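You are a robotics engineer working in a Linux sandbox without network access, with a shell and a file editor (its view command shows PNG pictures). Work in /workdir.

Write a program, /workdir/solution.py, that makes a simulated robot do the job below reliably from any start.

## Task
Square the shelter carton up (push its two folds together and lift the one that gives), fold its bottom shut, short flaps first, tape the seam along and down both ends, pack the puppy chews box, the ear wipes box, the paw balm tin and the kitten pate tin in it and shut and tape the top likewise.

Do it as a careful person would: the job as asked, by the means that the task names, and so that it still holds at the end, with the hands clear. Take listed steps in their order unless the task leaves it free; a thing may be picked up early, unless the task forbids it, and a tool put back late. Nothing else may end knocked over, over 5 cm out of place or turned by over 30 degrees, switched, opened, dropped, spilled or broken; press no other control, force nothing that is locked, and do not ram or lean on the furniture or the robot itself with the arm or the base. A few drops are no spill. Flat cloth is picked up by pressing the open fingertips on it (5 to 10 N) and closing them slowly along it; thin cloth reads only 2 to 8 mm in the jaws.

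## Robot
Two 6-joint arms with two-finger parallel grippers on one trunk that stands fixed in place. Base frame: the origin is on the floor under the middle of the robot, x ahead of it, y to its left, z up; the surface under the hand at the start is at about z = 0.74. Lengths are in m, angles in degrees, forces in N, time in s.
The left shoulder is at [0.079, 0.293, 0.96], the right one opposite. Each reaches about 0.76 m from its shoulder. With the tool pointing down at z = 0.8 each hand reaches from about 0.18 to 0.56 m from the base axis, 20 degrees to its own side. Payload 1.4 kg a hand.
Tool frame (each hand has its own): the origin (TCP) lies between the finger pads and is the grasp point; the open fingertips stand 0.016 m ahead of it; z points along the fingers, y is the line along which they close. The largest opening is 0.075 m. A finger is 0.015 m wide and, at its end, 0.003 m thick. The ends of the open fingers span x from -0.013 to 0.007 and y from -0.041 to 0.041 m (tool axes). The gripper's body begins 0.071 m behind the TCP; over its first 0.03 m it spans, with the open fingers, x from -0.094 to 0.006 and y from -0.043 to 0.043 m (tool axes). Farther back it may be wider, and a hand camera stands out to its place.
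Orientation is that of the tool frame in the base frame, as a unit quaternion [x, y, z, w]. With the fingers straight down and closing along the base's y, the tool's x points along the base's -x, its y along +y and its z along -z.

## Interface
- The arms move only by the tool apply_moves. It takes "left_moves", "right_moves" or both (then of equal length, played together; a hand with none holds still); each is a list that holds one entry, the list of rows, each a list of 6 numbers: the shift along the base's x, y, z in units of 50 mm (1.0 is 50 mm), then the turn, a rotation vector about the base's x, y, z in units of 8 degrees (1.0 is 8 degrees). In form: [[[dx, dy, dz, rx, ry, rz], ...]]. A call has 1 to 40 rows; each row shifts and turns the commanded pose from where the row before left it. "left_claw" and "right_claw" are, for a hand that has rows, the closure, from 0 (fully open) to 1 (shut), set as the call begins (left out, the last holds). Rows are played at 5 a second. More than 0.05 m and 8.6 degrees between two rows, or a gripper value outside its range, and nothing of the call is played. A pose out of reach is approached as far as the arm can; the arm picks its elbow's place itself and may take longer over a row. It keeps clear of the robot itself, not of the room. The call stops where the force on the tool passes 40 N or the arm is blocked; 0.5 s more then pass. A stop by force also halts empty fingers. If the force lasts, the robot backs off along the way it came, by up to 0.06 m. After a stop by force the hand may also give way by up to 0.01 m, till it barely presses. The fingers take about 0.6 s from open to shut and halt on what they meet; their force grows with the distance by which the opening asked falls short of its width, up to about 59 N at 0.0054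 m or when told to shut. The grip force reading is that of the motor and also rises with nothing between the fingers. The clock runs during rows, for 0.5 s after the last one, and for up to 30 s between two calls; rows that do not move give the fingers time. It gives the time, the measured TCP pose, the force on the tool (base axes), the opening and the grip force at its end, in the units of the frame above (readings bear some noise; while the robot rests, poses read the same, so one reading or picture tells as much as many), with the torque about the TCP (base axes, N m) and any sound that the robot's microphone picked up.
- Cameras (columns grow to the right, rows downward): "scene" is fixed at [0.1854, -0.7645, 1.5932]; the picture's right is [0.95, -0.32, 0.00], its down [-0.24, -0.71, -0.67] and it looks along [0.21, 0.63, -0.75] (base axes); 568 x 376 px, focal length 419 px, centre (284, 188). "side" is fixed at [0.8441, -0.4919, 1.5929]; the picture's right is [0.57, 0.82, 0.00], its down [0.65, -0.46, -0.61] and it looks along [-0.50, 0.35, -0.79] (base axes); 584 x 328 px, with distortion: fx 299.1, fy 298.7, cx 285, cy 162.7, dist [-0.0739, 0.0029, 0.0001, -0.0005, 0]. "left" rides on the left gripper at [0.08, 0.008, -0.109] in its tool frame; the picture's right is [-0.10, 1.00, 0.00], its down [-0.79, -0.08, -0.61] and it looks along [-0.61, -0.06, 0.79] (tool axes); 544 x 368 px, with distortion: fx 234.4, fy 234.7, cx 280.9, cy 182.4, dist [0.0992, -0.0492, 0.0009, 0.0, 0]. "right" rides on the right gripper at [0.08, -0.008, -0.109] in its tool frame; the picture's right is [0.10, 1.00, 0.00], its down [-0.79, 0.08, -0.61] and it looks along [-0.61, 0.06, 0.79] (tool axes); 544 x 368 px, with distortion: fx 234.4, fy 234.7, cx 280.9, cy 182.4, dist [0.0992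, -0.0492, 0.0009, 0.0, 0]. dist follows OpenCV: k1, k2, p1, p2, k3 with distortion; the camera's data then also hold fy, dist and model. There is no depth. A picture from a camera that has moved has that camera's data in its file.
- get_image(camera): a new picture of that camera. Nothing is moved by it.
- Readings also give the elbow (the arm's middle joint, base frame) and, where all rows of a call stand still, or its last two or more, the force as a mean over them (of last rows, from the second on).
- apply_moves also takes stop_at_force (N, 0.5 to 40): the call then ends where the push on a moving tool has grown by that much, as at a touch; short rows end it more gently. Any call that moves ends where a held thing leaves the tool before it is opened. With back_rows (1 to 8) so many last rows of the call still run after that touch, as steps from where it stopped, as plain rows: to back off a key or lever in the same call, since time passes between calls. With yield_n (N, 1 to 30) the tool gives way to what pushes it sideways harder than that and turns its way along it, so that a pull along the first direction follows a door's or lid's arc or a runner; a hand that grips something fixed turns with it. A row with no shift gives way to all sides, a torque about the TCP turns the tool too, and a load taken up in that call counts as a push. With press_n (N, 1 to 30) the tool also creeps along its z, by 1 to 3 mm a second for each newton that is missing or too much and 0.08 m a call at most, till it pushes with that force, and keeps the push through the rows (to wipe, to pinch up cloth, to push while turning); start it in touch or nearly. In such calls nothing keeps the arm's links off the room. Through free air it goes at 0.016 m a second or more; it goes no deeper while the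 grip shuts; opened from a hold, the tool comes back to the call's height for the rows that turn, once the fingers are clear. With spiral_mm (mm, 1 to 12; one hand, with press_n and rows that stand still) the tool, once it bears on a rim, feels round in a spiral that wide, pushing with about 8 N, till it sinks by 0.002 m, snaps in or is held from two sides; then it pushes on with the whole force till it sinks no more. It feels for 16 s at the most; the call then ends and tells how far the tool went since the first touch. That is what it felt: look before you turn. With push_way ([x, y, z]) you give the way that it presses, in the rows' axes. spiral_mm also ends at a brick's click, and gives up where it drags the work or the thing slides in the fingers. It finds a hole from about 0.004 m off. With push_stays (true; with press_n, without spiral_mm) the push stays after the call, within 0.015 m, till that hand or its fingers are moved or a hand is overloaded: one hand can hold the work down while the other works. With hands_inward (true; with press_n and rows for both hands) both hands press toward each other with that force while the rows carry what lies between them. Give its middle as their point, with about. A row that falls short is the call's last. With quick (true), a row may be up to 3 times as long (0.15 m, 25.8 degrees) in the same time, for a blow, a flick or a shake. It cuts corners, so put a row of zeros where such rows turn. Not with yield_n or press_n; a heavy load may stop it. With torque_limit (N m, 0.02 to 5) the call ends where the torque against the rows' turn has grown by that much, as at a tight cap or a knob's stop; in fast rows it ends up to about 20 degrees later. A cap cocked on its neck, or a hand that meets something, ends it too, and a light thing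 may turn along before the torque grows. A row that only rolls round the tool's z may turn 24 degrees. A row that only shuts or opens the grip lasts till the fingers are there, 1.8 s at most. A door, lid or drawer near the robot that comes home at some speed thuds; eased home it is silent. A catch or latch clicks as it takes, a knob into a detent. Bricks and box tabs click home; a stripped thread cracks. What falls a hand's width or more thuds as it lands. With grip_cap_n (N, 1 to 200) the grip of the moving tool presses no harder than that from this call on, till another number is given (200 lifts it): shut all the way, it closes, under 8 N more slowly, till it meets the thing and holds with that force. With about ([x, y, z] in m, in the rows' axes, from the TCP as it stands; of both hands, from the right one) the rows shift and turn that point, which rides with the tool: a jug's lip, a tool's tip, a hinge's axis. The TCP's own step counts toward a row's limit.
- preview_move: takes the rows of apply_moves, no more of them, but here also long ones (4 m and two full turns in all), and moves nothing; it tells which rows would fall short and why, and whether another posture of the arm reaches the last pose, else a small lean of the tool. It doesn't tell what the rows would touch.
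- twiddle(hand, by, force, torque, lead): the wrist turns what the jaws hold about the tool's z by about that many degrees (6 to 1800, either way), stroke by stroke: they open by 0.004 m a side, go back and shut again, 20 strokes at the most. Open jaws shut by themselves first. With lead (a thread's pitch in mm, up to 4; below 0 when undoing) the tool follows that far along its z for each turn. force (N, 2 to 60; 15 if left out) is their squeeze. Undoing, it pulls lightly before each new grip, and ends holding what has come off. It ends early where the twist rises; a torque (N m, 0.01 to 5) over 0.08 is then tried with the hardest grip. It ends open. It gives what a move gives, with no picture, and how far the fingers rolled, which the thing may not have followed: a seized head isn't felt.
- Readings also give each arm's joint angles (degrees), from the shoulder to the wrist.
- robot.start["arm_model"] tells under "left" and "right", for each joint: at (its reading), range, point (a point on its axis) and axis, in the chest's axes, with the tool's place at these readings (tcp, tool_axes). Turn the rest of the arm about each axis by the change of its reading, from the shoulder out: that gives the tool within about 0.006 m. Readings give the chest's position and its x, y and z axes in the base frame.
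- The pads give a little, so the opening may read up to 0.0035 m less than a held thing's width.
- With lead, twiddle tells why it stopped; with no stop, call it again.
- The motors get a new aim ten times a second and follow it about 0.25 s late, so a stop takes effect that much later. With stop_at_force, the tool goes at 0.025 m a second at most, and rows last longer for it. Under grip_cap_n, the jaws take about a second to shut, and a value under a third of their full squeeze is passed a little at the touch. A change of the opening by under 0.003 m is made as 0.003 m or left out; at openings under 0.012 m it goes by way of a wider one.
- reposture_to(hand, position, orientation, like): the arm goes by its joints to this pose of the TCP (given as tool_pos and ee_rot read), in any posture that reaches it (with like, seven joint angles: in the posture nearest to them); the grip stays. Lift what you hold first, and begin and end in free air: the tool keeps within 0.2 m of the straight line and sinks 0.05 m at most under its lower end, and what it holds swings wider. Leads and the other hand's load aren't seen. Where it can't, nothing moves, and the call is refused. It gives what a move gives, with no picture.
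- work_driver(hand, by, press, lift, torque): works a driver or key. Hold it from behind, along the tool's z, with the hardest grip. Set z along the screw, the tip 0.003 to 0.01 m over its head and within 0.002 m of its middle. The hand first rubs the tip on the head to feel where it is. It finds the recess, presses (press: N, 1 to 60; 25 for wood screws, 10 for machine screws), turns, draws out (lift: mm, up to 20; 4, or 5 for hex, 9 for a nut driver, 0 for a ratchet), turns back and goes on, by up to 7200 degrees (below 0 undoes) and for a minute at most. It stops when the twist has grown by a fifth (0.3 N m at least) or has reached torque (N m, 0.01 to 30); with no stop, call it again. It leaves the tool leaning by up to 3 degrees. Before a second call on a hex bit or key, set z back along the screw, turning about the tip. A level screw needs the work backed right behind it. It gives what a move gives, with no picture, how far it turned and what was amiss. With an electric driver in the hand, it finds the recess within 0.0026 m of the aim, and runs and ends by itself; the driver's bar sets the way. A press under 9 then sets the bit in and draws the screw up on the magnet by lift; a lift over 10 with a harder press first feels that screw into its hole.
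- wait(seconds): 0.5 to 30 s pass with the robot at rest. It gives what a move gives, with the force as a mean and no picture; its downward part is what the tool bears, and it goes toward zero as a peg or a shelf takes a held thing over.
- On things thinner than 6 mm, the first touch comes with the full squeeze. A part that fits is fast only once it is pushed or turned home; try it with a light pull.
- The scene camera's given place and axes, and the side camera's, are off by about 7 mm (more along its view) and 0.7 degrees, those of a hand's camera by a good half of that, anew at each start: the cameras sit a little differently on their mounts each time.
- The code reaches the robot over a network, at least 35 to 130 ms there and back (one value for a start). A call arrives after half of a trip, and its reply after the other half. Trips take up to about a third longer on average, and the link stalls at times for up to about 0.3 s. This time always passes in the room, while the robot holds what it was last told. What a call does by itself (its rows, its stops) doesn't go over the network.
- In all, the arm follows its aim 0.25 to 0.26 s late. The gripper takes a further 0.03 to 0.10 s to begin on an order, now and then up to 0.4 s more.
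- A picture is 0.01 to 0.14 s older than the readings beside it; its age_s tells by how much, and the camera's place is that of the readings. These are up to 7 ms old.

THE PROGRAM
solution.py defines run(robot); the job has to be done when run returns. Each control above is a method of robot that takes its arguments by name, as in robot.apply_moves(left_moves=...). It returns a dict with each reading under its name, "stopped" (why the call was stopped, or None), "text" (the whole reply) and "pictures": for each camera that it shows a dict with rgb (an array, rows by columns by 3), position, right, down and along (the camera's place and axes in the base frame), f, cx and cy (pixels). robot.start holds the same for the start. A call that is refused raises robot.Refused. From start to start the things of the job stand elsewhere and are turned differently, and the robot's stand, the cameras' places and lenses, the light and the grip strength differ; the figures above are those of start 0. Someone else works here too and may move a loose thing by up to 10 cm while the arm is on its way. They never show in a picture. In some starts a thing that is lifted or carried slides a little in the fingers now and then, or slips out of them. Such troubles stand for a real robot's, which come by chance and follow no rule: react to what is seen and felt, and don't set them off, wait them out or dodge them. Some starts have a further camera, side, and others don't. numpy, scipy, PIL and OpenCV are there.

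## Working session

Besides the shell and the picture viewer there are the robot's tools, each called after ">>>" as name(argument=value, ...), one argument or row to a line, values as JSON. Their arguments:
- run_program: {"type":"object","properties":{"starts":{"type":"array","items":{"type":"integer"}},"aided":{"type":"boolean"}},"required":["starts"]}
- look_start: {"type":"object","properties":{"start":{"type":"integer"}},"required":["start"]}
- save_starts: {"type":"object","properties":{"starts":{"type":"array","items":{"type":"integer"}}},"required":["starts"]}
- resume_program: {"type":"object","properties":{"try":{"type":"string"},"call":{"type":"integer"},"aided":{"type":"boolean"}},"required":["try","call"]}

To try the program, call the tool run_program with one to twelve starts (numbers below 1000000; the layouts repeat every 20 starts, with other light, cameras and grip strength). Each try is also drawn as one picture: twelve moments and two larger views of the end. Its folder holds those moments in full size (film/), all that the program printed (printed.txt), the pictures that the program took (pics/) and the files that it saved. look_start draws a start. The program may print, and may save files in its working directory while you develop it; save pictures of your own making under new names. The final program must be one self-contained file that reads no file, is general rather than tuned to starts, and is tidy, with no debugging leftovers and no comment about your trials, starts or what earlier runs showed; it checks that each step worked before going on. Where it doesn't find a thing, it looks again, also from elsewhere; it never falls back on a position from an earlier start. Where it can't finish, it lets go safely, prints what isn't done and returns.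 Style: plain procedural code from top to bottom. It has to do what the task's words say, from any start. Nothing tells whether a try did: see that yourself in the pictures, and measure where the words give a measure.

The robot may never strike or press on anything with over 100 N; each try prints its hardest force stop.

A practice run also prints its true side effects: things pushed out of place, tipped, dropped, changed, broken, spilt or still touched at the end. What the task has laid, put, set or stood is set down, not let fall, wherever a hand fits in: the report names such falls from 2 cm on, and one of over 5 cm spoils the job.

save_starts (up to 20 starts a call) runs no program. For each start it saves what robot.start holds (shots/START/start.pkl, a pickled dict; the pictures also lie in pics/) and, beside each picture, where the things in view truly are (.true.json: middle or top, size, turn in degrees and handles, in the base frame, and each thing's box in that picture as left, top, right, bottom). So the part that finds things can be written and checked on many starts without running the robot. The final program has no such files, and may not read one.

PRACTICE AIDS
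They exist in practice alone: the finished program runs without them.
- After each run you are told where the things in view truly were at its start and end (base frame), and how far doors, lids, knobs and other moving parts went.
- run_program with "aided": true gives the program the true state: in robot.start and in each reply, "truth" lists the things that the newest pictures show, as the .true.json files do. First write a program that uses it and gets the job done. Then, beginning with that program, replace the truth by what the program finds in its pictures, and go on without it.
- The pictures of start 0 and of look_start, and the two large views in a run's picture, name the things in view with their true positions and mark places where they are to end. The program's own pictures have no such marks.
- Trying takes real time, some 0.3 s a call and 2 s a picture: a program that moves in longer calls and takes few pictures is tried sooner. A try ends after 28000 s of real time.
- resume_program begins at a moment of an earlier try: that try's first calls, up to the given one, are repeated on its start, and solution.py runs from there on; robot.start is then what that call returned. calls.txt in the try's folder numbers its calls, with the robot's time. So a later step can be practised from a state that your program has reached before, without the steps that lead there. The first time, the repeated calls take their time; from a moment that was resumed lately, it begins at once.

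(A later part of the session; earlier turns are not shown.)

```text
truly, at the end (base frame, m): shelter carton middle [0.432, -0.171, 0.792], turned -60.0 degrees; puppy chews box middle [0.382, -0.162, 0.764], turned 33.0 degrees; shelter carton inside top [0.365, -0.209, 0.748], turned -60.0 degrees; ear wipes box middle [0.428, -0.228, 0.76], turned 29.0 degrees; paw balm tin middle [0.319, -0.192, 0.762], turned 153.0 degrees; kitten pate tin middle [0.358, -0.244, 0.763], turned 104.0 degrees; shelter carton left top flap middle [0.329, -0.146, 0.839], turned to 90.0 degrees (shut 90.0, open 0.0); shelter carton left wall middle [0.309, -0.113, 0.792], turned to 89.3 degrees (shut 90.0, open 0.0); shelter carton back top flap middle [0.333, -0.23, 0.843], turned to 90.3 degrees (shut 90.0, open 0.0); shelter carton front top flap middle [0.399, -0.19, 0.843], turned to 90.3 degrees (shut 90.0, open 0.0); shelter carton left bottom flap middle [0.329, -0.146, 0.745], turned to 89.7 degrees (shut 90.0, open 0.0); shelter carton back wall middle [0.299, -0.249, 0.792], turned to 90.7 degrees (shut 90.0, open 0.0); shelter carton back bottom flap middle [0.333, -0.23, 0.742], turned to 90.0 degrees (shut 90.0, open 0.0); shelter carton front bottom flap middle [0.399, -0.19, 0.742], turned to 90.0 degrees (shut 90.0, open 0.0); shelter carton right wall middle [0.422, -0.307, 0.792], turned to 89.3 degrees (shut 90.0, open 0.0); red tape gun middle [0.346, -0.494, 0.769], turned 20.0 degrees
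truly, parts that move: shelter carton left wall turns from 90 (shut) to 0 (open) degrees: 2 at the start, 2 to 135 on the way, 89.3 at the end; shelter carton left bottom flap turns from 90 (shut) to 0 (open) degrees: 0 at the start, 0 to 154.5 on the way, 89.7 at the end; shelter carton front bottom flap turns from 90 (shut) to 0 (open) degrees: 0 at the start, 0 to 90.4 on the way, 90 at the end; shelter carton left top flap turns from 90 (shut) to 0 (open) degrees: 0 at the start, -1.5 to 138.7 on the way, 90 at the end; shelter carton back bottom flap turns from 90 (shut) to 0 (open) degrees: 0 at the start, 0 to 90.3 on the way, 90 at the end; shelter carton back wall turns from 90 (shut) to 0 (open) degrees: 178 at the start, 45 to 178 on the way, 90.7 at the end; shelter carton front top flap turns from 90 (shut) to 0 (open) degrees: 0 at the start, -5 to 90.4 on the way, 90.3 at the end; shelter carton right bottom flap turns from 90 (shut) to 0 (open) degrees: -0 at the start, -0 to 154.4 on the way, 89.7 at the end

start 709: the program ran to its end; ended at 1153 s after 535 calls; force stops 0; side effects: none; picture: runs/108_start709/film.png
truly, at the start (base frame, m): shelter carton middle [0.503, -0.065, 0.742], turned -108.0 degrees; puppy chews box middle [0.471, 0.225, 0.757], turned 22.0 degrees; shelter carton inside top [0.461, -0.051, 0.818], turned -108.0 degrees; ear wipes box middle [0.618, 0.245, 0.753], turned 81.0 degrees; paw balm tin middle [0.383, 0.169, 0.755], turned -66.0 degrees; kitten pate tin middle [0.621, 0.147, 0.757], turned -138.0 degrees; shelter carton left bottom flap middle [0.433, -0.005, 0.748], turned to 0.0 degrees (shut 90.0, open 0.0); treat tube middle [0.381, 0.375, 0.781], turned -83.0 degrees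; shelter carton back bottom flap middle [0.372, -0.18, 0.751], turned to 0.0 degrees (shut 90.0, open 0.0); shelter carton front bottom flap middle [0.419, -0.037, 0.742], turned to 0.0 degrees (shut 90.0, open 0.0); shelter carton right bottom flap middle [0.365, -0.214, 0.744], turned to -0.0 degrees (shut 90.0, open 0.0); treat tube middle [0.491, 0.378, 0.781], turned -80.0 degrees; shelter carton left wall middle [0.514, -0.032, 0.748], turned to 2.0 degrees (shut 90.0, open 0.0); shelter carton back wall middle [0.456, -0.207, 0.751], turned to 178.0 degrees (shut 90.0, open 0.0); shelter carton right wall middle [0.445, -0.241, 0.744], turned to 2.0 degrees (shut 90.0, open 0.0); treat tube middle [0.603, 0.366, 0.781], turned -94.0 degrees
truly, at the end (base frame, m): shelter carton middle [0.502, -0.137, 0.792], turned -51.0 degrees; ear wipes box middle [0.503, -0.189, 0.76], turned 37.0 degrees; kitten pate tin middle [0.447, -0.219, 0.763], turned 76.0 degrees; shelter carton left top flap middle [0.396, -0.129, 0.839], turned to 90.6 degrees (shut 90.0, open 0.0); shelter carton left wall middle [0.372, -0.099, 0.792], turned to 89.5 degrees (shut 90.0, open 0.0); shelter carton back top flap middle [0.413, -0.211, 0.843], turned to 90.4 degrees (shut 90.0, open 0.0); shelter carton front top flap middle [0.472, -0.162, 0.843], turned to 90.4 degrees (shut 90.0, open 0.0); shelter carton left bottom flap middle [0.396, -0.129, 0.745], turned to 89.7 degrees (shut 90.0, open 0.0); shelter carton back wall middle [0.383, -0.235, 0.792], turned to 90.5 degrees (shut 90.0, open 0.0); shelter carton right top flap middle [0.489, -0.244, 0.839], turned to 90.9 degrees (shut 90.0, open 0.0); shelter carton back bottom flap middle [0.413, -0.211, 0.742], turned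 to 90.0 degrees (shut 90.0, open 0.0); shelter carton right wall middle [0.513, -0.273, 0.792], turned to 89.5 degrees (shut 90.0, open 0.0); red tape gun middle [0.532, -0.465, 0.769], turned 8.0 degrees
truly, parts that move: shelter carton left bottom flap turns from 90 (shut) to 0 (open) degrees: 0 at the start, 0 to 155.1 on the way, 89.7 at the end; shelter carton back bottom flap turns from 90 (shut) to 0 (open) degrees: 0 at the start, 0 to 90.3 on the way, 90 at the end; shelter carton front bottom flap turns from 90 (shut) to 0 (open) degrees: 0 at the start, 0 to 90.4 on the way, 90 at the end; shelter carton right bottom flap turns from 90 (shut) to 0 (open) degrees: -0 at the start, -0 to 154.6 on the way, 89.8 at the end; shelter carton left wall turns from 90 (shut) to 0 (open) degrees: 2 at the start, 2 to 135 on the way, 89.5 at the end; shelter carton back wall turns from 90 (shut) to 0 (open) degrees: 178 at the start, 45 to 178 on the way, 90.5 at the end; shelter carton right wall turns from 90 (shut) to 0 (open) degrees: 2 at the start, 2 to 90.1 on the way, 89.5 at the end; shelter carton left top flap turns from 90 (shut) to 0 (open) degrees: 0 at the start, -3.1 to 138.6 on the way, 90.6 at the end

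start 710: the program ran to its end; ended at 1049 s after 492 calls; force stops 0; side effects: none; picture: runs/108_start710/film.png
truly, at the start (base frame, m): shelter carton middle [0.384, -0.157, 0.742], turned -81.0 degrees; puppy chews box middle [0.389, 0.061, 0.757], turned 21.0 degrees; shelter carton inside top [0.34, -0.164, 0.818], turned -81.0 degrees; ear wipes box middle [0.523, 0.121, 0.753], turned 15.0 degrees; paw balm tin middle [0.397, 0.189, 0.755], turned -70.0 degrees; kitten pate tin middle [0.554, -0.003, 0.757], turned -165.0 degrees; treat tube middle [0.32, 0.322, 0.781], turned -87.0 degrees; shelter carton front bottom flap middle [0.297, -0.171, 0.742], turned to 0.0 degrees (shut 90.0, open 0.0); keeper cap middle [0.342, 0.463, 0.749], turned -97.0 degrees; shelter carton back bottom flap middle [0.319, -0.319, 0.751], turned to 0.0 degrees (shut 90.0, open 0.0); shelter carton left bottom flap middle [0.295, -0.135, 0.748], turned to 0.0 degrees (shut 90.0, open 0.0); shelter carton back wall middle [0.407, -0.305, 0.751], turned to 178.0 degrees (shut 90.0, open 0.0); shelter carton left wall middle [0.379, -0.122, 0.748], turned to 2.0 degrees (shut 90.0, open 0.0); shelter carton right bottom flap middle [0.328, -0.353, 0.744], turned to -0.0 degrees (shut 90.0, open 0.0); shelter carton right wall middle [0.412, -0.34, 0.744], turned to 2.0 degrees (shut 90.0, open 0.0); treat tube middle [0.43, 0.318, 0.781], turned -84.0 degrees
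truly, at the end (base frame, m): shelter carton middle [0.475, -0.141, 0.792], turned -53.0 degrees; puppy chews box middle [0.42, -0.125, 0.764], turned -150.0 degrees; shelter carton inside top [0.414, -0.187, 0.748], turned -53.0 degrees; ear wipes box middle [0.479, -0.195, 0.76], turned -145.0 degrees; paw balm tin middle [0.367, -0.172, 0.762], turned -176.0 degrees; kitten pate tin middle [0.417, -0.218, 0.763], turned 46.0 degrees; shelter carton left top flap middle [0.371, -0.129, 0.839], turned to 90.0 degrees (shut 90.0, open 0.0); shelter carton left wall middle [0.347, -0.099, 0.792], turned to 89.0 degrees (shut 90.0, open 0.0); shelter carton back top flap middle [0.384, -0.212, 0.843], turned to 90.3 degrees (shut 90.0, open 0.0); shelter carton front top flap middle [0.444, -0.164, 0.843], turned to 90.3 degrees (shut 90.0, open 0.0); shelter carton left bottom flap middle [0.371, -0.129, 0.745], turned to 89.7 degrees (shut 90.0, open 0.0); shelter carton back wall middle [0.353, -0.235, 0.792], turned to 91.0 degrees (shut 90.0, open 0.0); shelter carton back bottom flap middle [0.384, -0.212, 0.742], turned to 90.0 degrees (shut 90.0, open 0.0); shelter carton front bottom flap middle [0.444, -0.164, 0.742], turned to 90.0 degrees (shut 90.0, open 0.0); red tape gun middle [0.431, -0.506, 0.769], turned 14.0 degrees; wiring chart middle [0.708, -0.094, 0.873], turned 90.0 degrees
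truly, parts that move: shelter carton front bottom flap turns from 90 (shut) to 0 (open) degrees: 0 at the start, -0.4 to 90.3 on the way, 90 at the end; shelter carton back bottom flap turns from 90 (shut) to 0 (open) degrees: 0 at the start, -0.6 to 90.3 on the way, 90 at the end; shelter carton left bottom flap turns from 90 (shut) to 0 (open) degrees: 0 at the start, 0 to 154.8 on the way, 89.7 at the end; shelter carton back wall turns from 90 (shut) to 0 (open) degrees: 178 at the start, 45 to 178 on the way, 91 at the end; shelter carton left wall turns from 90 (shut) to 0 (open) degrees: 2 at the start, 2 to 135 on the way, 89 at the end; shelter carton right bottom flap turns from 90 (shut) to 0 (open) degrees: -0 at the start, -0 to 154 on the way, 89.7 at the end; shelter carton right wall turns from 90 (shut) to 0 (open) degrees: 2 at the start, 2 to 135 on the way, 89 at the end; shelter carton left top flap turns from 90 (shut) to 0 (open) degrees: 0 at the start, -1.6 to 138.7 on the way, 90 at the end

start 711: the program ran to its end; ended at 1081 s after 516 calls; force stops 0; side effects: none; picture: runs/108_start711/film.png
truly, at the start (base frame, m): puppy chews box middle [0.387, 0.04, 0.757], turned -53.0 degrees; shelter carton inside top [0.379, -0.142, 0.818], turned -91.0 degrees; ear wipes box middle [0.555, 0.145, 0.753], turned 108.0 degrees; paw balm tin middle [0.421, 0.171, 0.755], turned 9.0 degrees; kitten pate tin middle [0.517, 0.038, 0.757], turned -133.0 degrees; keeper cap middle [0.403, 0.5, 0.749], turned -99.0 degrees; shelter carton front bottom flap middle [0.334, -0.141, 0.742], turned to 0.0 degrees (shut 90.0, open 0.0); shelter carton left bottom flap middle [0.339, -0.106, 0.748], turned to 0.0 degrees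 (shut 90.0, open 0.0); treat tube middle [0.376, 0.361, 0.781], turned -89.0 degrees; shelter carton back bottom flap middle [0.331, -0.291, 0.751], turned to 0.0 degrees (shut 90.0, open 0.0); shelter carton left wall middle [0.424, -0.108, 0.748], turned to 2.0 degrees (shut 90.0, open 0.0); shelter carton back wall middle [0.42, -0.293, 0.751], turned to 178.0 degrees (shut 90.0, open 0.0); shelter carton right bottom flap middle [0.334, -0.326, 0.744], turned to -0.0 degrees (shut 90.0, open 0.0); shelter carton right wall middle [0.419, -0.328, 0.744], turned to 2.0 degrees (shut 90.0, open 0.0); treat tube middle [0.485, 0.353, 0.781], turned -86.0 degrees; shelter carton front top flap middle [0.512, -0.145, 0.742], turned to 0.0 degrees (shut 90.0, open 0.0)
truly, at the end (base frame, m): shelter carton middle [0.473, -0.14, 0.792], turned -53.0 degrees; puppy chews box middle [0.414, -0.119, 0.764], turned -150.0 degrees; shelter carton inside top [0.412, -0.186, 0.748], turned -53.0 degrees; ear wipes box middle [0.469, -0.195, 0.76], turned 37.0 degrees; paw balm tin middle [0.365, -0.171, 0.762], turned 79.0 degrees; kitten pate tin middle [0.412, -0.22, 0.763], turned -60.0 degrees; shelter carton left top flap middle [0.368, -0.128, 0.839], turned to 90.5 degrees (shut 90.0, open 0.0); shelter carton left wall middle [0.345, -0.097, 0.792], turned to 89.7 degrees (shut 90.0, open 0.0); shelter carton back top flap middle [0.381, -0.21, 0.843], turned to 90.3 degrees (shut 90.0, open 0.0); shelter carton front top flap middle [0.443, -0.163, 0.843], turned to 90.4 degrees (shut 90.0, open 0.0); shelter carton left bottom flap middle [0.368, -0.128, 0.745], turned to 89.7 degrees (shut 90.0, open 0.0); shelter carton back wall middle [0.351, -0.233, 0.792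], turned to 90.3 degrees (shut 90.0, open 0.0); shelter carton back bottom flap middle [0.381, -0.21, 0.742], turned to 90.0 degrees (shut 90.0, open 0.0); red tape gun middle [0.449, -0.49, 0.769], turned 12.0 degrees
truly, parts that move: shelter carton front bottom flap turns from 90 (shut) to 0 (open) degrees: 0 at the start, -0.8 to 90.3 on the way, 90.1 at the end; shelter carton left bottom flap turns from 90 (shut) to 0 (open) degrees: 0 at the start, 0 to 155.2 on the way, 89.7 at the end; shelter carton back bottom flap turns from 90 (shut) to 0 (open) degrees: 0 at the start, -1.3 to 90.3 on the way, 90 at the end; shelter carton left wall turns from 90 (shut) to 0 (open) degrees: 2 at the start, 2 to 135 on the way, 89.7 at the end; shelter carton back wall turns from 90 (shut) to 0 (open) degrees: 178 at the start, 45 to 178 on the way, 90.3 at the end; shelter carton right bottom flap turns from 90 (shut) to 0 (open) degrees: -0 at the start, -0 to 153.7 on the way, 89.7 at the end; shelter carton right wall turns from 90 (shut) to 0 (open) degrees: 2 at the start, 2 to 135 on the way, 89.7 at the end; shelter carton front top flap turns from 90 (shut) to 0 (open) degrees: 0 at the start, -0.6 to 90.4 on the way, 90.4 at the end
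```

```bash
cd /workdir && sed -n '425,462p' runs/108_start707/calls.txt | cut -c1-200 && ls runs/108_start707/pics | tail -30 | tr '\n' ' ' && cat tmp/fin.py
```

```text
425 896.2 s apply_moves
426 898.5 s apply_moves
427 899.9 s apply_moves
428 902.1 s apply_moves
429 904.5 s apply_moves
430 904.6 s get_image
431 906.3 s apply_moves
432 911.6 s apply_moves
433 913.2 s apply_moves
434 919.5 s apply_moves
435 919.6 s get_image
436 922.5 s apply_moves
437 931.1 s apply_moves
438 939.7 s apply_moves
439 943.5 s apply_moves
440 947.1 s apply_moves
441 948.9 s apply_moves
442 949.0 s get_image
443 950.9 s apply_moves
444 951.0 s get_image
445 951.1 s get_image
446 956.0 s apply_moves
447 958.8 s apply_moves
448 961.4 s apply_moves
449 962.2 s apply_moves
450 963.1 s apply_moves
451 963.9 s apply_moves
452 964.7 s apply_moves
453 965.5 s apply_moves
454 966.3 s apply_moves
455 973.2 s apply_moves
456 974.0 s apply_moves
457 975.0 s apply_moves
458 977.8 s apply_moves
459 978.6 s apply_moves
426_right.json 426_right.png 428_right.json 428_right.png 429_scene.json 429_scene.png 431_right.json 431_right.png 441_right.json 441_right.png 443_right.json 443_right.png 446_left.json 446_left.png 449_left.json 449_left.png 457_scene.json 457_scene.png 460_right.json 460_right.png 470_right.json 470_right.png 476_scene.json 476_scene.png 483_left.json 483_left.png 485_right.json 485_right.png 486_scene.json 486_scene.png exec(open('/workdir/tmp/new.py').read())
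def final_pics(run,names,start):
    """pictures of a final-build run, arms reconstructed from the hand cameras among names"""
    st=load_start(start); rd=dict(STATE['reading']); raws={}
    for n in names:
        f=f'{rundir(run)}/pics/{n}'; raws[n]=r=dict(json.load(open(f+'.json')),rgb=cv2.imread(f+'.png')[...,::-1].copy()); h=n.split('_')[1]
        if h in SIDE:
            cam=lambda r:(np.array(r['position']),np.column_stack([r['right'],r['down'],r['along']]))
            (c0,A0),(c,A),(p0,R0)=cam(st['pictures'][h]),cam(r),read_pose(h,st); D=A@A0.T
            rd[h+'_tool_pos']=c+D@(p0-c0); rd[h+'_ee_rot']=Rotation.from_matrix(D@R0).as_quat(); rd[h+'_gripper_width']=0.0
    STATE['reading']=rd
    return [prepared(n.split('_')[1],raws[n]) for n in names]
def drawn(pic,c):
    im=pic['rgb'][...,::-1].copy()
    for q in outline(pic,panels(c))[1]: cv2.circle(im,tuple(map(int,q)),2,(0,0,255),-1)
    for q in match_outline(pic,panels(c),4)[1]: cv2.circle(im,tuple(map(int,q)),2,(0,255,0),-1)
    return im
```

```bash
cd /workdir && grep -n "^def " src/i_carton.py && sed -n '/^def spread_long_flaps/,$p' src/i_carton.py
```

```text
8:def together(poses, steps, **options):
13:def approach(poses, *step):
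22:def fold_contacts(carton):
30:def pushing_ease(flat):
42:def choose_bench():
57:def make_room():
72:def slide_flat():
91:def settle(hand, pose):
101:def push_folds():
150:def square_up():
164:def on_its_way(carton, place, yaw, tip, share, lift=0.0):
170:def clamping(hand, carton, style, turned, gap, force=0):
184:def squared(carton):
188:def carrying_stages(carton, place, yaw, rolled):
202:def clamp_styles(start, place, yaw, rolled):
227:def carry(place, yaw, rolled=0):
251:def carrying_ease(start, place, yaw, rolled=0):
259:def carry_toward(place, yaw):
266:def tip_over():
289:def stands_at(place, yaw):
293:def stand_at(place, yaw):
304:def on_flap(hand, hinge, inward, fold, reach, clear, R, force):
310:def with_flaps(carton, long=None, short=None):
315:def push_short_flaps(deepest, seconds):
345:def approach_long_flaps(steps):
364:def spread_long_flaps():
371:def push_long_flaps():
384:def fold_short_flaps():
395:def fold_long_flaps():
def spread_long_flaps():
    """Bends both long flaps a little outward, so that the short ones pass between them."""
    spread = [(0, 0, 0.1, -0.06), (0, 0, 0.055, -0.06), (-17, -4, 0.055, -0.036)]
    together(approach_long_flaps(spread), spread + spread[1::-1], step=0.008)
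    look_at_carton(with_flaps(STATE['carton'], long=-3.0))


def push_long_flaps():
    """Creases both long flaps at once, unless they catch on the short ones; they spring back about half way."""
    carton = STATE['carton']
    first = min(0, *carton[upper_end(carton)][:2])
    push = [(first, 0, 0.1, 0.01), (first, 0, 0.062, 0.01), (0, 0), (6, 2), (15, 5), (30, 6), (45, 6), (60, 6), (75, 6), (90, 6)]
    poses = approach_long_flaps(push)
    if together(poses, push[:7], step=0.008) and (fingertip('right') - fingertip('left')) @ seam_axes(carton)[1] < 0.125:
        together(poses, push[7:], step=0.008, pause=5)
        together(poses, [(70, 2), (50, 0)], step=0.01)
    together(poses, [(35, 0), (15, 0), (10, 0, 0.1)], step=0.01)
    return with_flaps(dict(carton, shear=89.0), long=44.0)


def fold_short_flaps():
    for _ in range(3):
        before = STATE['carton']
        carton = look_at_carton(push_short_flaps(*{'bottom': (160, 2), 'top': (148, 15)}[upper_end(before)]), before)
        if carton[upper_end(carton)][2:].min() > 65:
            return
        if carton[upper_end(carton)][2:].min() < 30:
            spread_long_flaps()
    raise Failed('the short flaps do not stay folded')


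def fold_long_flaps():
    for _ in range(3):
        before = STATE['carton']
        carton = look_at_carton(push_long_flaps(), before)
        if carton[upper_end(carton)][:2].min() > 35:
            return
        if carton[upper_end(carton)][:2].max() < 15:
            fold_short_flaps()
    raise Failed('the long flaps do not stay folded')
```

View /workdir/runs/108_start707/film.png

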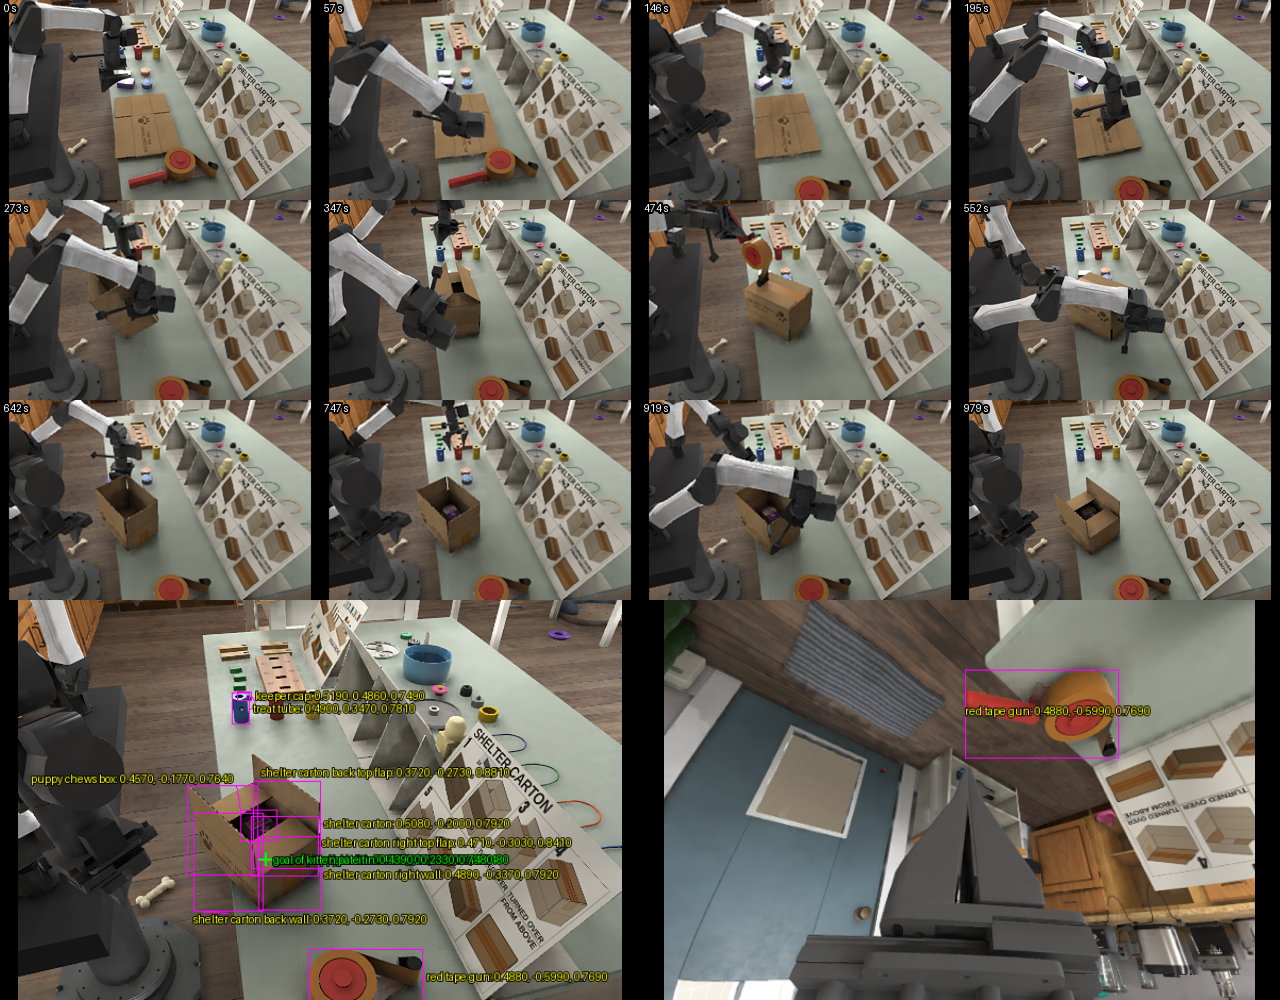

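```bash
cd /workdir && cat src/b_move.py && sed -n '1,20p;345,363p' src/i_carton.py && ls runs/108_start707 runs/108_start707/film
```

```text
# ---------------------------------------------------------------- moving

REST = vec(-55, 0, 85, 70, 90, 0)
ROW_UNITS = vec(0.05, 0.05, 0.05, 8, 8, 8)
EMPTY = np.zeros((0, 4))


def play(rows, options):
    """Makes one call to the robot and keeps track of the hands' aims; tells whether all rows were played in full."""
    reading = STATE['reading'] = STATE['robot'].apply_moves(**options, **{f'{hand}_moves': [rows[hand]] for hand in rows})
    through = not reading['stopped'] and not any('out of reach' in key for key in reading)
    for hand in rows:
        p, R = STATE['aim'][hand]
        for row in np.array(rows[hand]) * ROW_UNITS:
            p, R = p + row[:3], turn(row[3:]) @ R
        if not through:
            p, R = read_pose(hand, reading)
            p, R = touch(hand, p + FINGER * R[:, 2], R, -np.array(reading[hand + '_contact_force']))
            STATE['doubt'][hand] = 1
        STATE['aim'][hand] = p, R
    return through


def holds(hand, width):
    return opening(hand) > width - 0.007 and STATE['reading'][hand + '_grip_force'] > 3


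def move(ways, step=0.03, swing=7.0, pause=0, claw=None, **options):
    """Leads the hands through their lists of poses, in step with each other; tells whether they got through."""
    aims = {hand: [STATE['aim'][hand]] for hand in ways}
    for hand, way in ways.items():
        for pose in way:
            q = motor_angles(hand, *pose)
            if margin(q) < -15:
                raise NoPosture(f'the {hand} hand cannot reach its next pose')
            aims[hand].append(chain(hand, np.clip(q, Q_LOW + 0.5, Q_HIGH - 0.5))[:2])
    legs = {hand: [np.r_[b[0] - a[0], turn_between(a[1], b[1])] for a, b in zip(way, way[1:])]
            for hand, way in aims.items()}
    rows = {hand: [] for hand in ways}
    for together in zip(*legs.values()):
        count = 1 + int(max(max(np.linalg.norm(leg[:3]) / step, np.linalg.norm(leg[3:]) / swing) for leg in together))
        for hand, leg in zip(legs, together):
            rows[hand] += [(leg / count / ROW_UNITS).tolist()] * count
    for hand in ways:
        rows[hand] += [[0.0] * 6] * pause
        if claw is not None:
            options[hand + '_claw'] = claw
    through = all(play({hand: rows[hand][first:first + 40] for hand in ways}, options)
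                  for first in range(0, max(map(len, rows.values())), 40))
    load = STATE['load']
    if load and not holds(load['hand'], load['width']):
        raise Slipped(f"the {load['name']} slips out of the fingers")
    return through


def claw_for(width):
    return 1 - min(width / 0.075, 1.0)


def grip(hand, claw, pause=3, **options):
    move({hand: []}, pause=pause, claw=claw, **options)


def take_up(hand, name, width, balls):
    """Notes that a hand has gripped a thing, which these balls cover."""
    p, R = tool(hand)
    STATE['held'][hand] = placed(balls, -R.T @ p, R.T)
    STATE['load'] = dict(hand=hand, name=name, width=width, origin=(p, R), place=STATE['things'].pop(name))


def release(spare):
    """Opens the fingers by this much on what they hold."""
    load, STATE['load'] = STATE['load'], None
    STATE['held'][load['hand']] = EMPTY
    grip(load['hand'], claw_for(max(load['width'], opening(load['hand'])) + spare))


def body(hand, p, R, width=0.0):
    """Balls that cover the arm and what it holds."""
    return np.vstack([arm_balls(hand, p, R, max(width, opening(hand))), placed(STATE['held'][hand], p, R)])


def clearance(hand, width):
    """Gives a function that tells for a pose the arm's gaps: to each obstacle, to the other arm and to its own shoulder."""
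    other, shape = body(OTHER[hand], *tool(OTHER[hand])), boxes(*obstacles())
    shoulder = vec(0.06, 0.3 * SIDE[hand], 0.96, 0.048)[None]

    def gaps(p, R):
        balls = body(hand, p, R, width)
        return np.r_[box_gaps(balls, shape), ball_gap(balls, other), ball_gap(placed(hand_balls(0.0), p, R), shoulder)]

    return gaps


def route(hand, goal, width):
    """A free way by the joints from the hand's present aim to a pose, on which the fingers may open this wide.

    The wrist stays in front of the shoulder's upright axis, and the fingers never point straight up.
    Goods are carried low and over the table where that can be done."""
    start, end, clear = joints_for(hand, *STATE['aim'][hand]), motor_angles(hand, *goal), clearance(hand, width)

    def gaps(q):
        (p, R), (root, shoulder, *_, knuckle) = true_pose(hand, q), chain(hand, q)[2]
        return np.r_[TABLE + 0.32 - p[2], (p - STATE['edge']) @ STATE['inward'] - 0.02,
                     clear(p, R), (knuckle - root) @ unit(shoulder - root) - 0.03, sin(q[1:4].sum() / 2) - 0.3]

    def kept_low(q):
        p, R = true_pose(hand, q)
        return motor_angles(hand, vec(*p[:2], goal[0][2] + dice.random() * (TABLE + 0.28 - goal[0][2])), R)

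    def line(corners, pace):
        return np.vstack([np.linspace(a, b, int(np.abs(b - a).max() / pace) + 2)[1:] for a, b in zip(corners, corners[1:])])

    ends, dice = np.minimum(gaps(start), gaps(end)), np.random.default_rng(0)
    with_good = bool(STATE['load']) and STATE['load']['name'] in GOODS
    for (room, waived), attempt in itertools.product([(0.035, 0)] * with_good + [(0.035, 2), (0.015, 2), (0.015, 2)], range(500)):
        need = np.minimum(ends - 0.004, room)
        shares = np.sort(dice.random((min(attempt, 1 + attempt // 300), 6)), 0)
        corners = start + (end - start) * shares + dice.normal(0, 6 + attempt % 300 / 12, shares.shape)
        corners = [start, *(np.clip(q if waived else kept_low(q), Q_LOW + 8, Q_HIGH - 8) for q in corners), end]
        if all((gaps(q) >= need)[waived:].all() for q in itertools.chain(corners[1:-1], line(corners, 4))):
            return [true_pose(hand, q) for q in line(corners, 11)]
    raise Failed(f'the {hand} hand finds no free way')


def refine_aim(hand):
    """After a stop the robot's aim is known only roughly; it is averaged from where the hand comes to rest in free air."""
    (p, R), (place, axes), share = STATE['aim'][hand], read_pose(hand, STATE['reading']), STATE['doubt'][hand]
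    STATE['aim'][hand] = p + share * (place - p), turn(share * turn_between(R, axes)) @ R
    STATE['doubt'][hand] = share / (1 + share) * (share > 0.15)


def travel(hand, goal, claw=None):
    """Takes a hand through free air to a pose; fingers that are to be shut there are shut first."""
    if claw == 1 and opening(hand) > 0.01:
        grip(hand, 1, grip_cap_n=200)
    for _ in range(3):
        through = move({hand: route(hand, goal, 0 if claw is None else 0.075 * (1 - claw))}, step=0.045, swing=8.4, claw=claw)
        if through and STATE['doubt'][hand] and not len(STATE['held'][hand]):
            refine_aim(hand)
            move({hand: [goal]})
        p, R = tool(hand)
        if through or np.linalg.norm(p - goal[0]) < 0.012:
            return
        move({hand: [(p + 0.02 * (X + Z), R)]})
    raise Failed(f'the {hand} hand was stopped on its way')


def rest(hand):
    if np.abs(joints_for(hand, *STATE['aim'][hand]) - REST).max() > 1:
        travel(hand, true_pose(hand, REST))


def aimed_arm(hand, pose, width=0.0):
    """Balls that cover the arm where the robot itself reckons it to be when it is aimed at a pose."""
    return arm_balls(hand, *chain(hand, motor_angles(hand, *pose))[:2], width)


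def freedom(hand, pose, width=0.0):
    """How freely the arm can be aimed at a pose: by its joint limits, and by the distance that it keeps from its trunk."""
    score = margin(motor_angles(hand, *pose)) / 8
    return score if score < 0 else min(score, (box_gaps(aimed_arm(hand, pose, width), boxes(*TRUNK)).min() - 0.014) / 0.012)


def ease(hand, poses, width=0.0, things=()):
    """How well a hand can take all these poses: 1 or more with room to spare, below 0 not at all."""
    others, worst = boxes(*TRUNK, *STATE['room'], *things), np.inf
    for p, R in poses:
        worst = min(worst, freedom(hand, (p, R), width))
        if worst < 0:
            break
        balls = arm_balls(hand, p, R, width)
        worst = min(worst, box_gaps(balls[np.linalg.norm(balls[:, :3] - p, axis=1) > 0.05], others).min() / 0.008)
    return worst


def choose(options, score, what):
    """The first of the options that scores 1, else the best that is possible at all."""
    best, best_score = None, 0.1
    for option in options:
        value = score(option)
        if value >= 1:
            return option
        if value > best_score:
            best, best_score = option, value
    if best is None:
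        raise NoPosture(f'no posture to {what}')
    return best


# ---------------------------------------------------------------- squaring and turning the carton

CLAMP = 10


def together(poses, steps, **options):
    """Moves both hands through the poses that a function gives for each hand and step."""
    return move({hand: [poses(hand, *step) for step in steps] for hand in SIDE}, **options)


def approach(poses, *step):
    """Takes both hands, shut, through free air to their poses for a step on the carton."""
    if ball_gap(body('left', *poses('left', *step)), body('right', *tool('right'))) < 0.05:
        rest('right')
    for hand in SIDE:
        travel(hand, poses(hand, *step), claw=1)
    check_carton()

def approach_long_flaps(steps):
    """Takes each hand to its long flap, turned as suits all these steps; returns the function that gives their poses."""
    carton = STATE['carton']
    along, across = seam_axes(carton)

    def poses(hand, fold, force, reach=0.062, clear=0.0, style=None):
        forward, slant = style or styles[hand]
        inward = SIDE[hand] * across
        R = frame(-Z + SIDE[hand] * tan(slant) * along + forward * across, -across)
        hinge = carton['middle'] - HALF_WIDTH * inward + HALF_HEIGHT * Z
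        return on_flap(hand, hinge, inward, fold, reach, clear + np.interp(fold, (0, 60, 90), (0.014, 0.004, 0.001)), R, force)

    styles = {hand: choose(itertools.product((0.55, 0.4, 0.7), (36, 44, 52)),
                           lambda style: ease(hand, [poses(hand, *step, style=style) for step in steps], things=things_about()),
                           'fold the long flaps') for hand in SIDE}
    approach(poses, *steps[0])
    return poses


runs/108_start707:
calls.txt
film
film.png
pics
printed.txt
solution.py

runs/108_start707/film:
00_0s.png
01_57s.png
02_146s.png
03_195s.png
04_273s.png
05_347s.png
06_474s.png
07_552s.png
08_642s.png
09_747s.png
10_919s.png
11_979s.png
```

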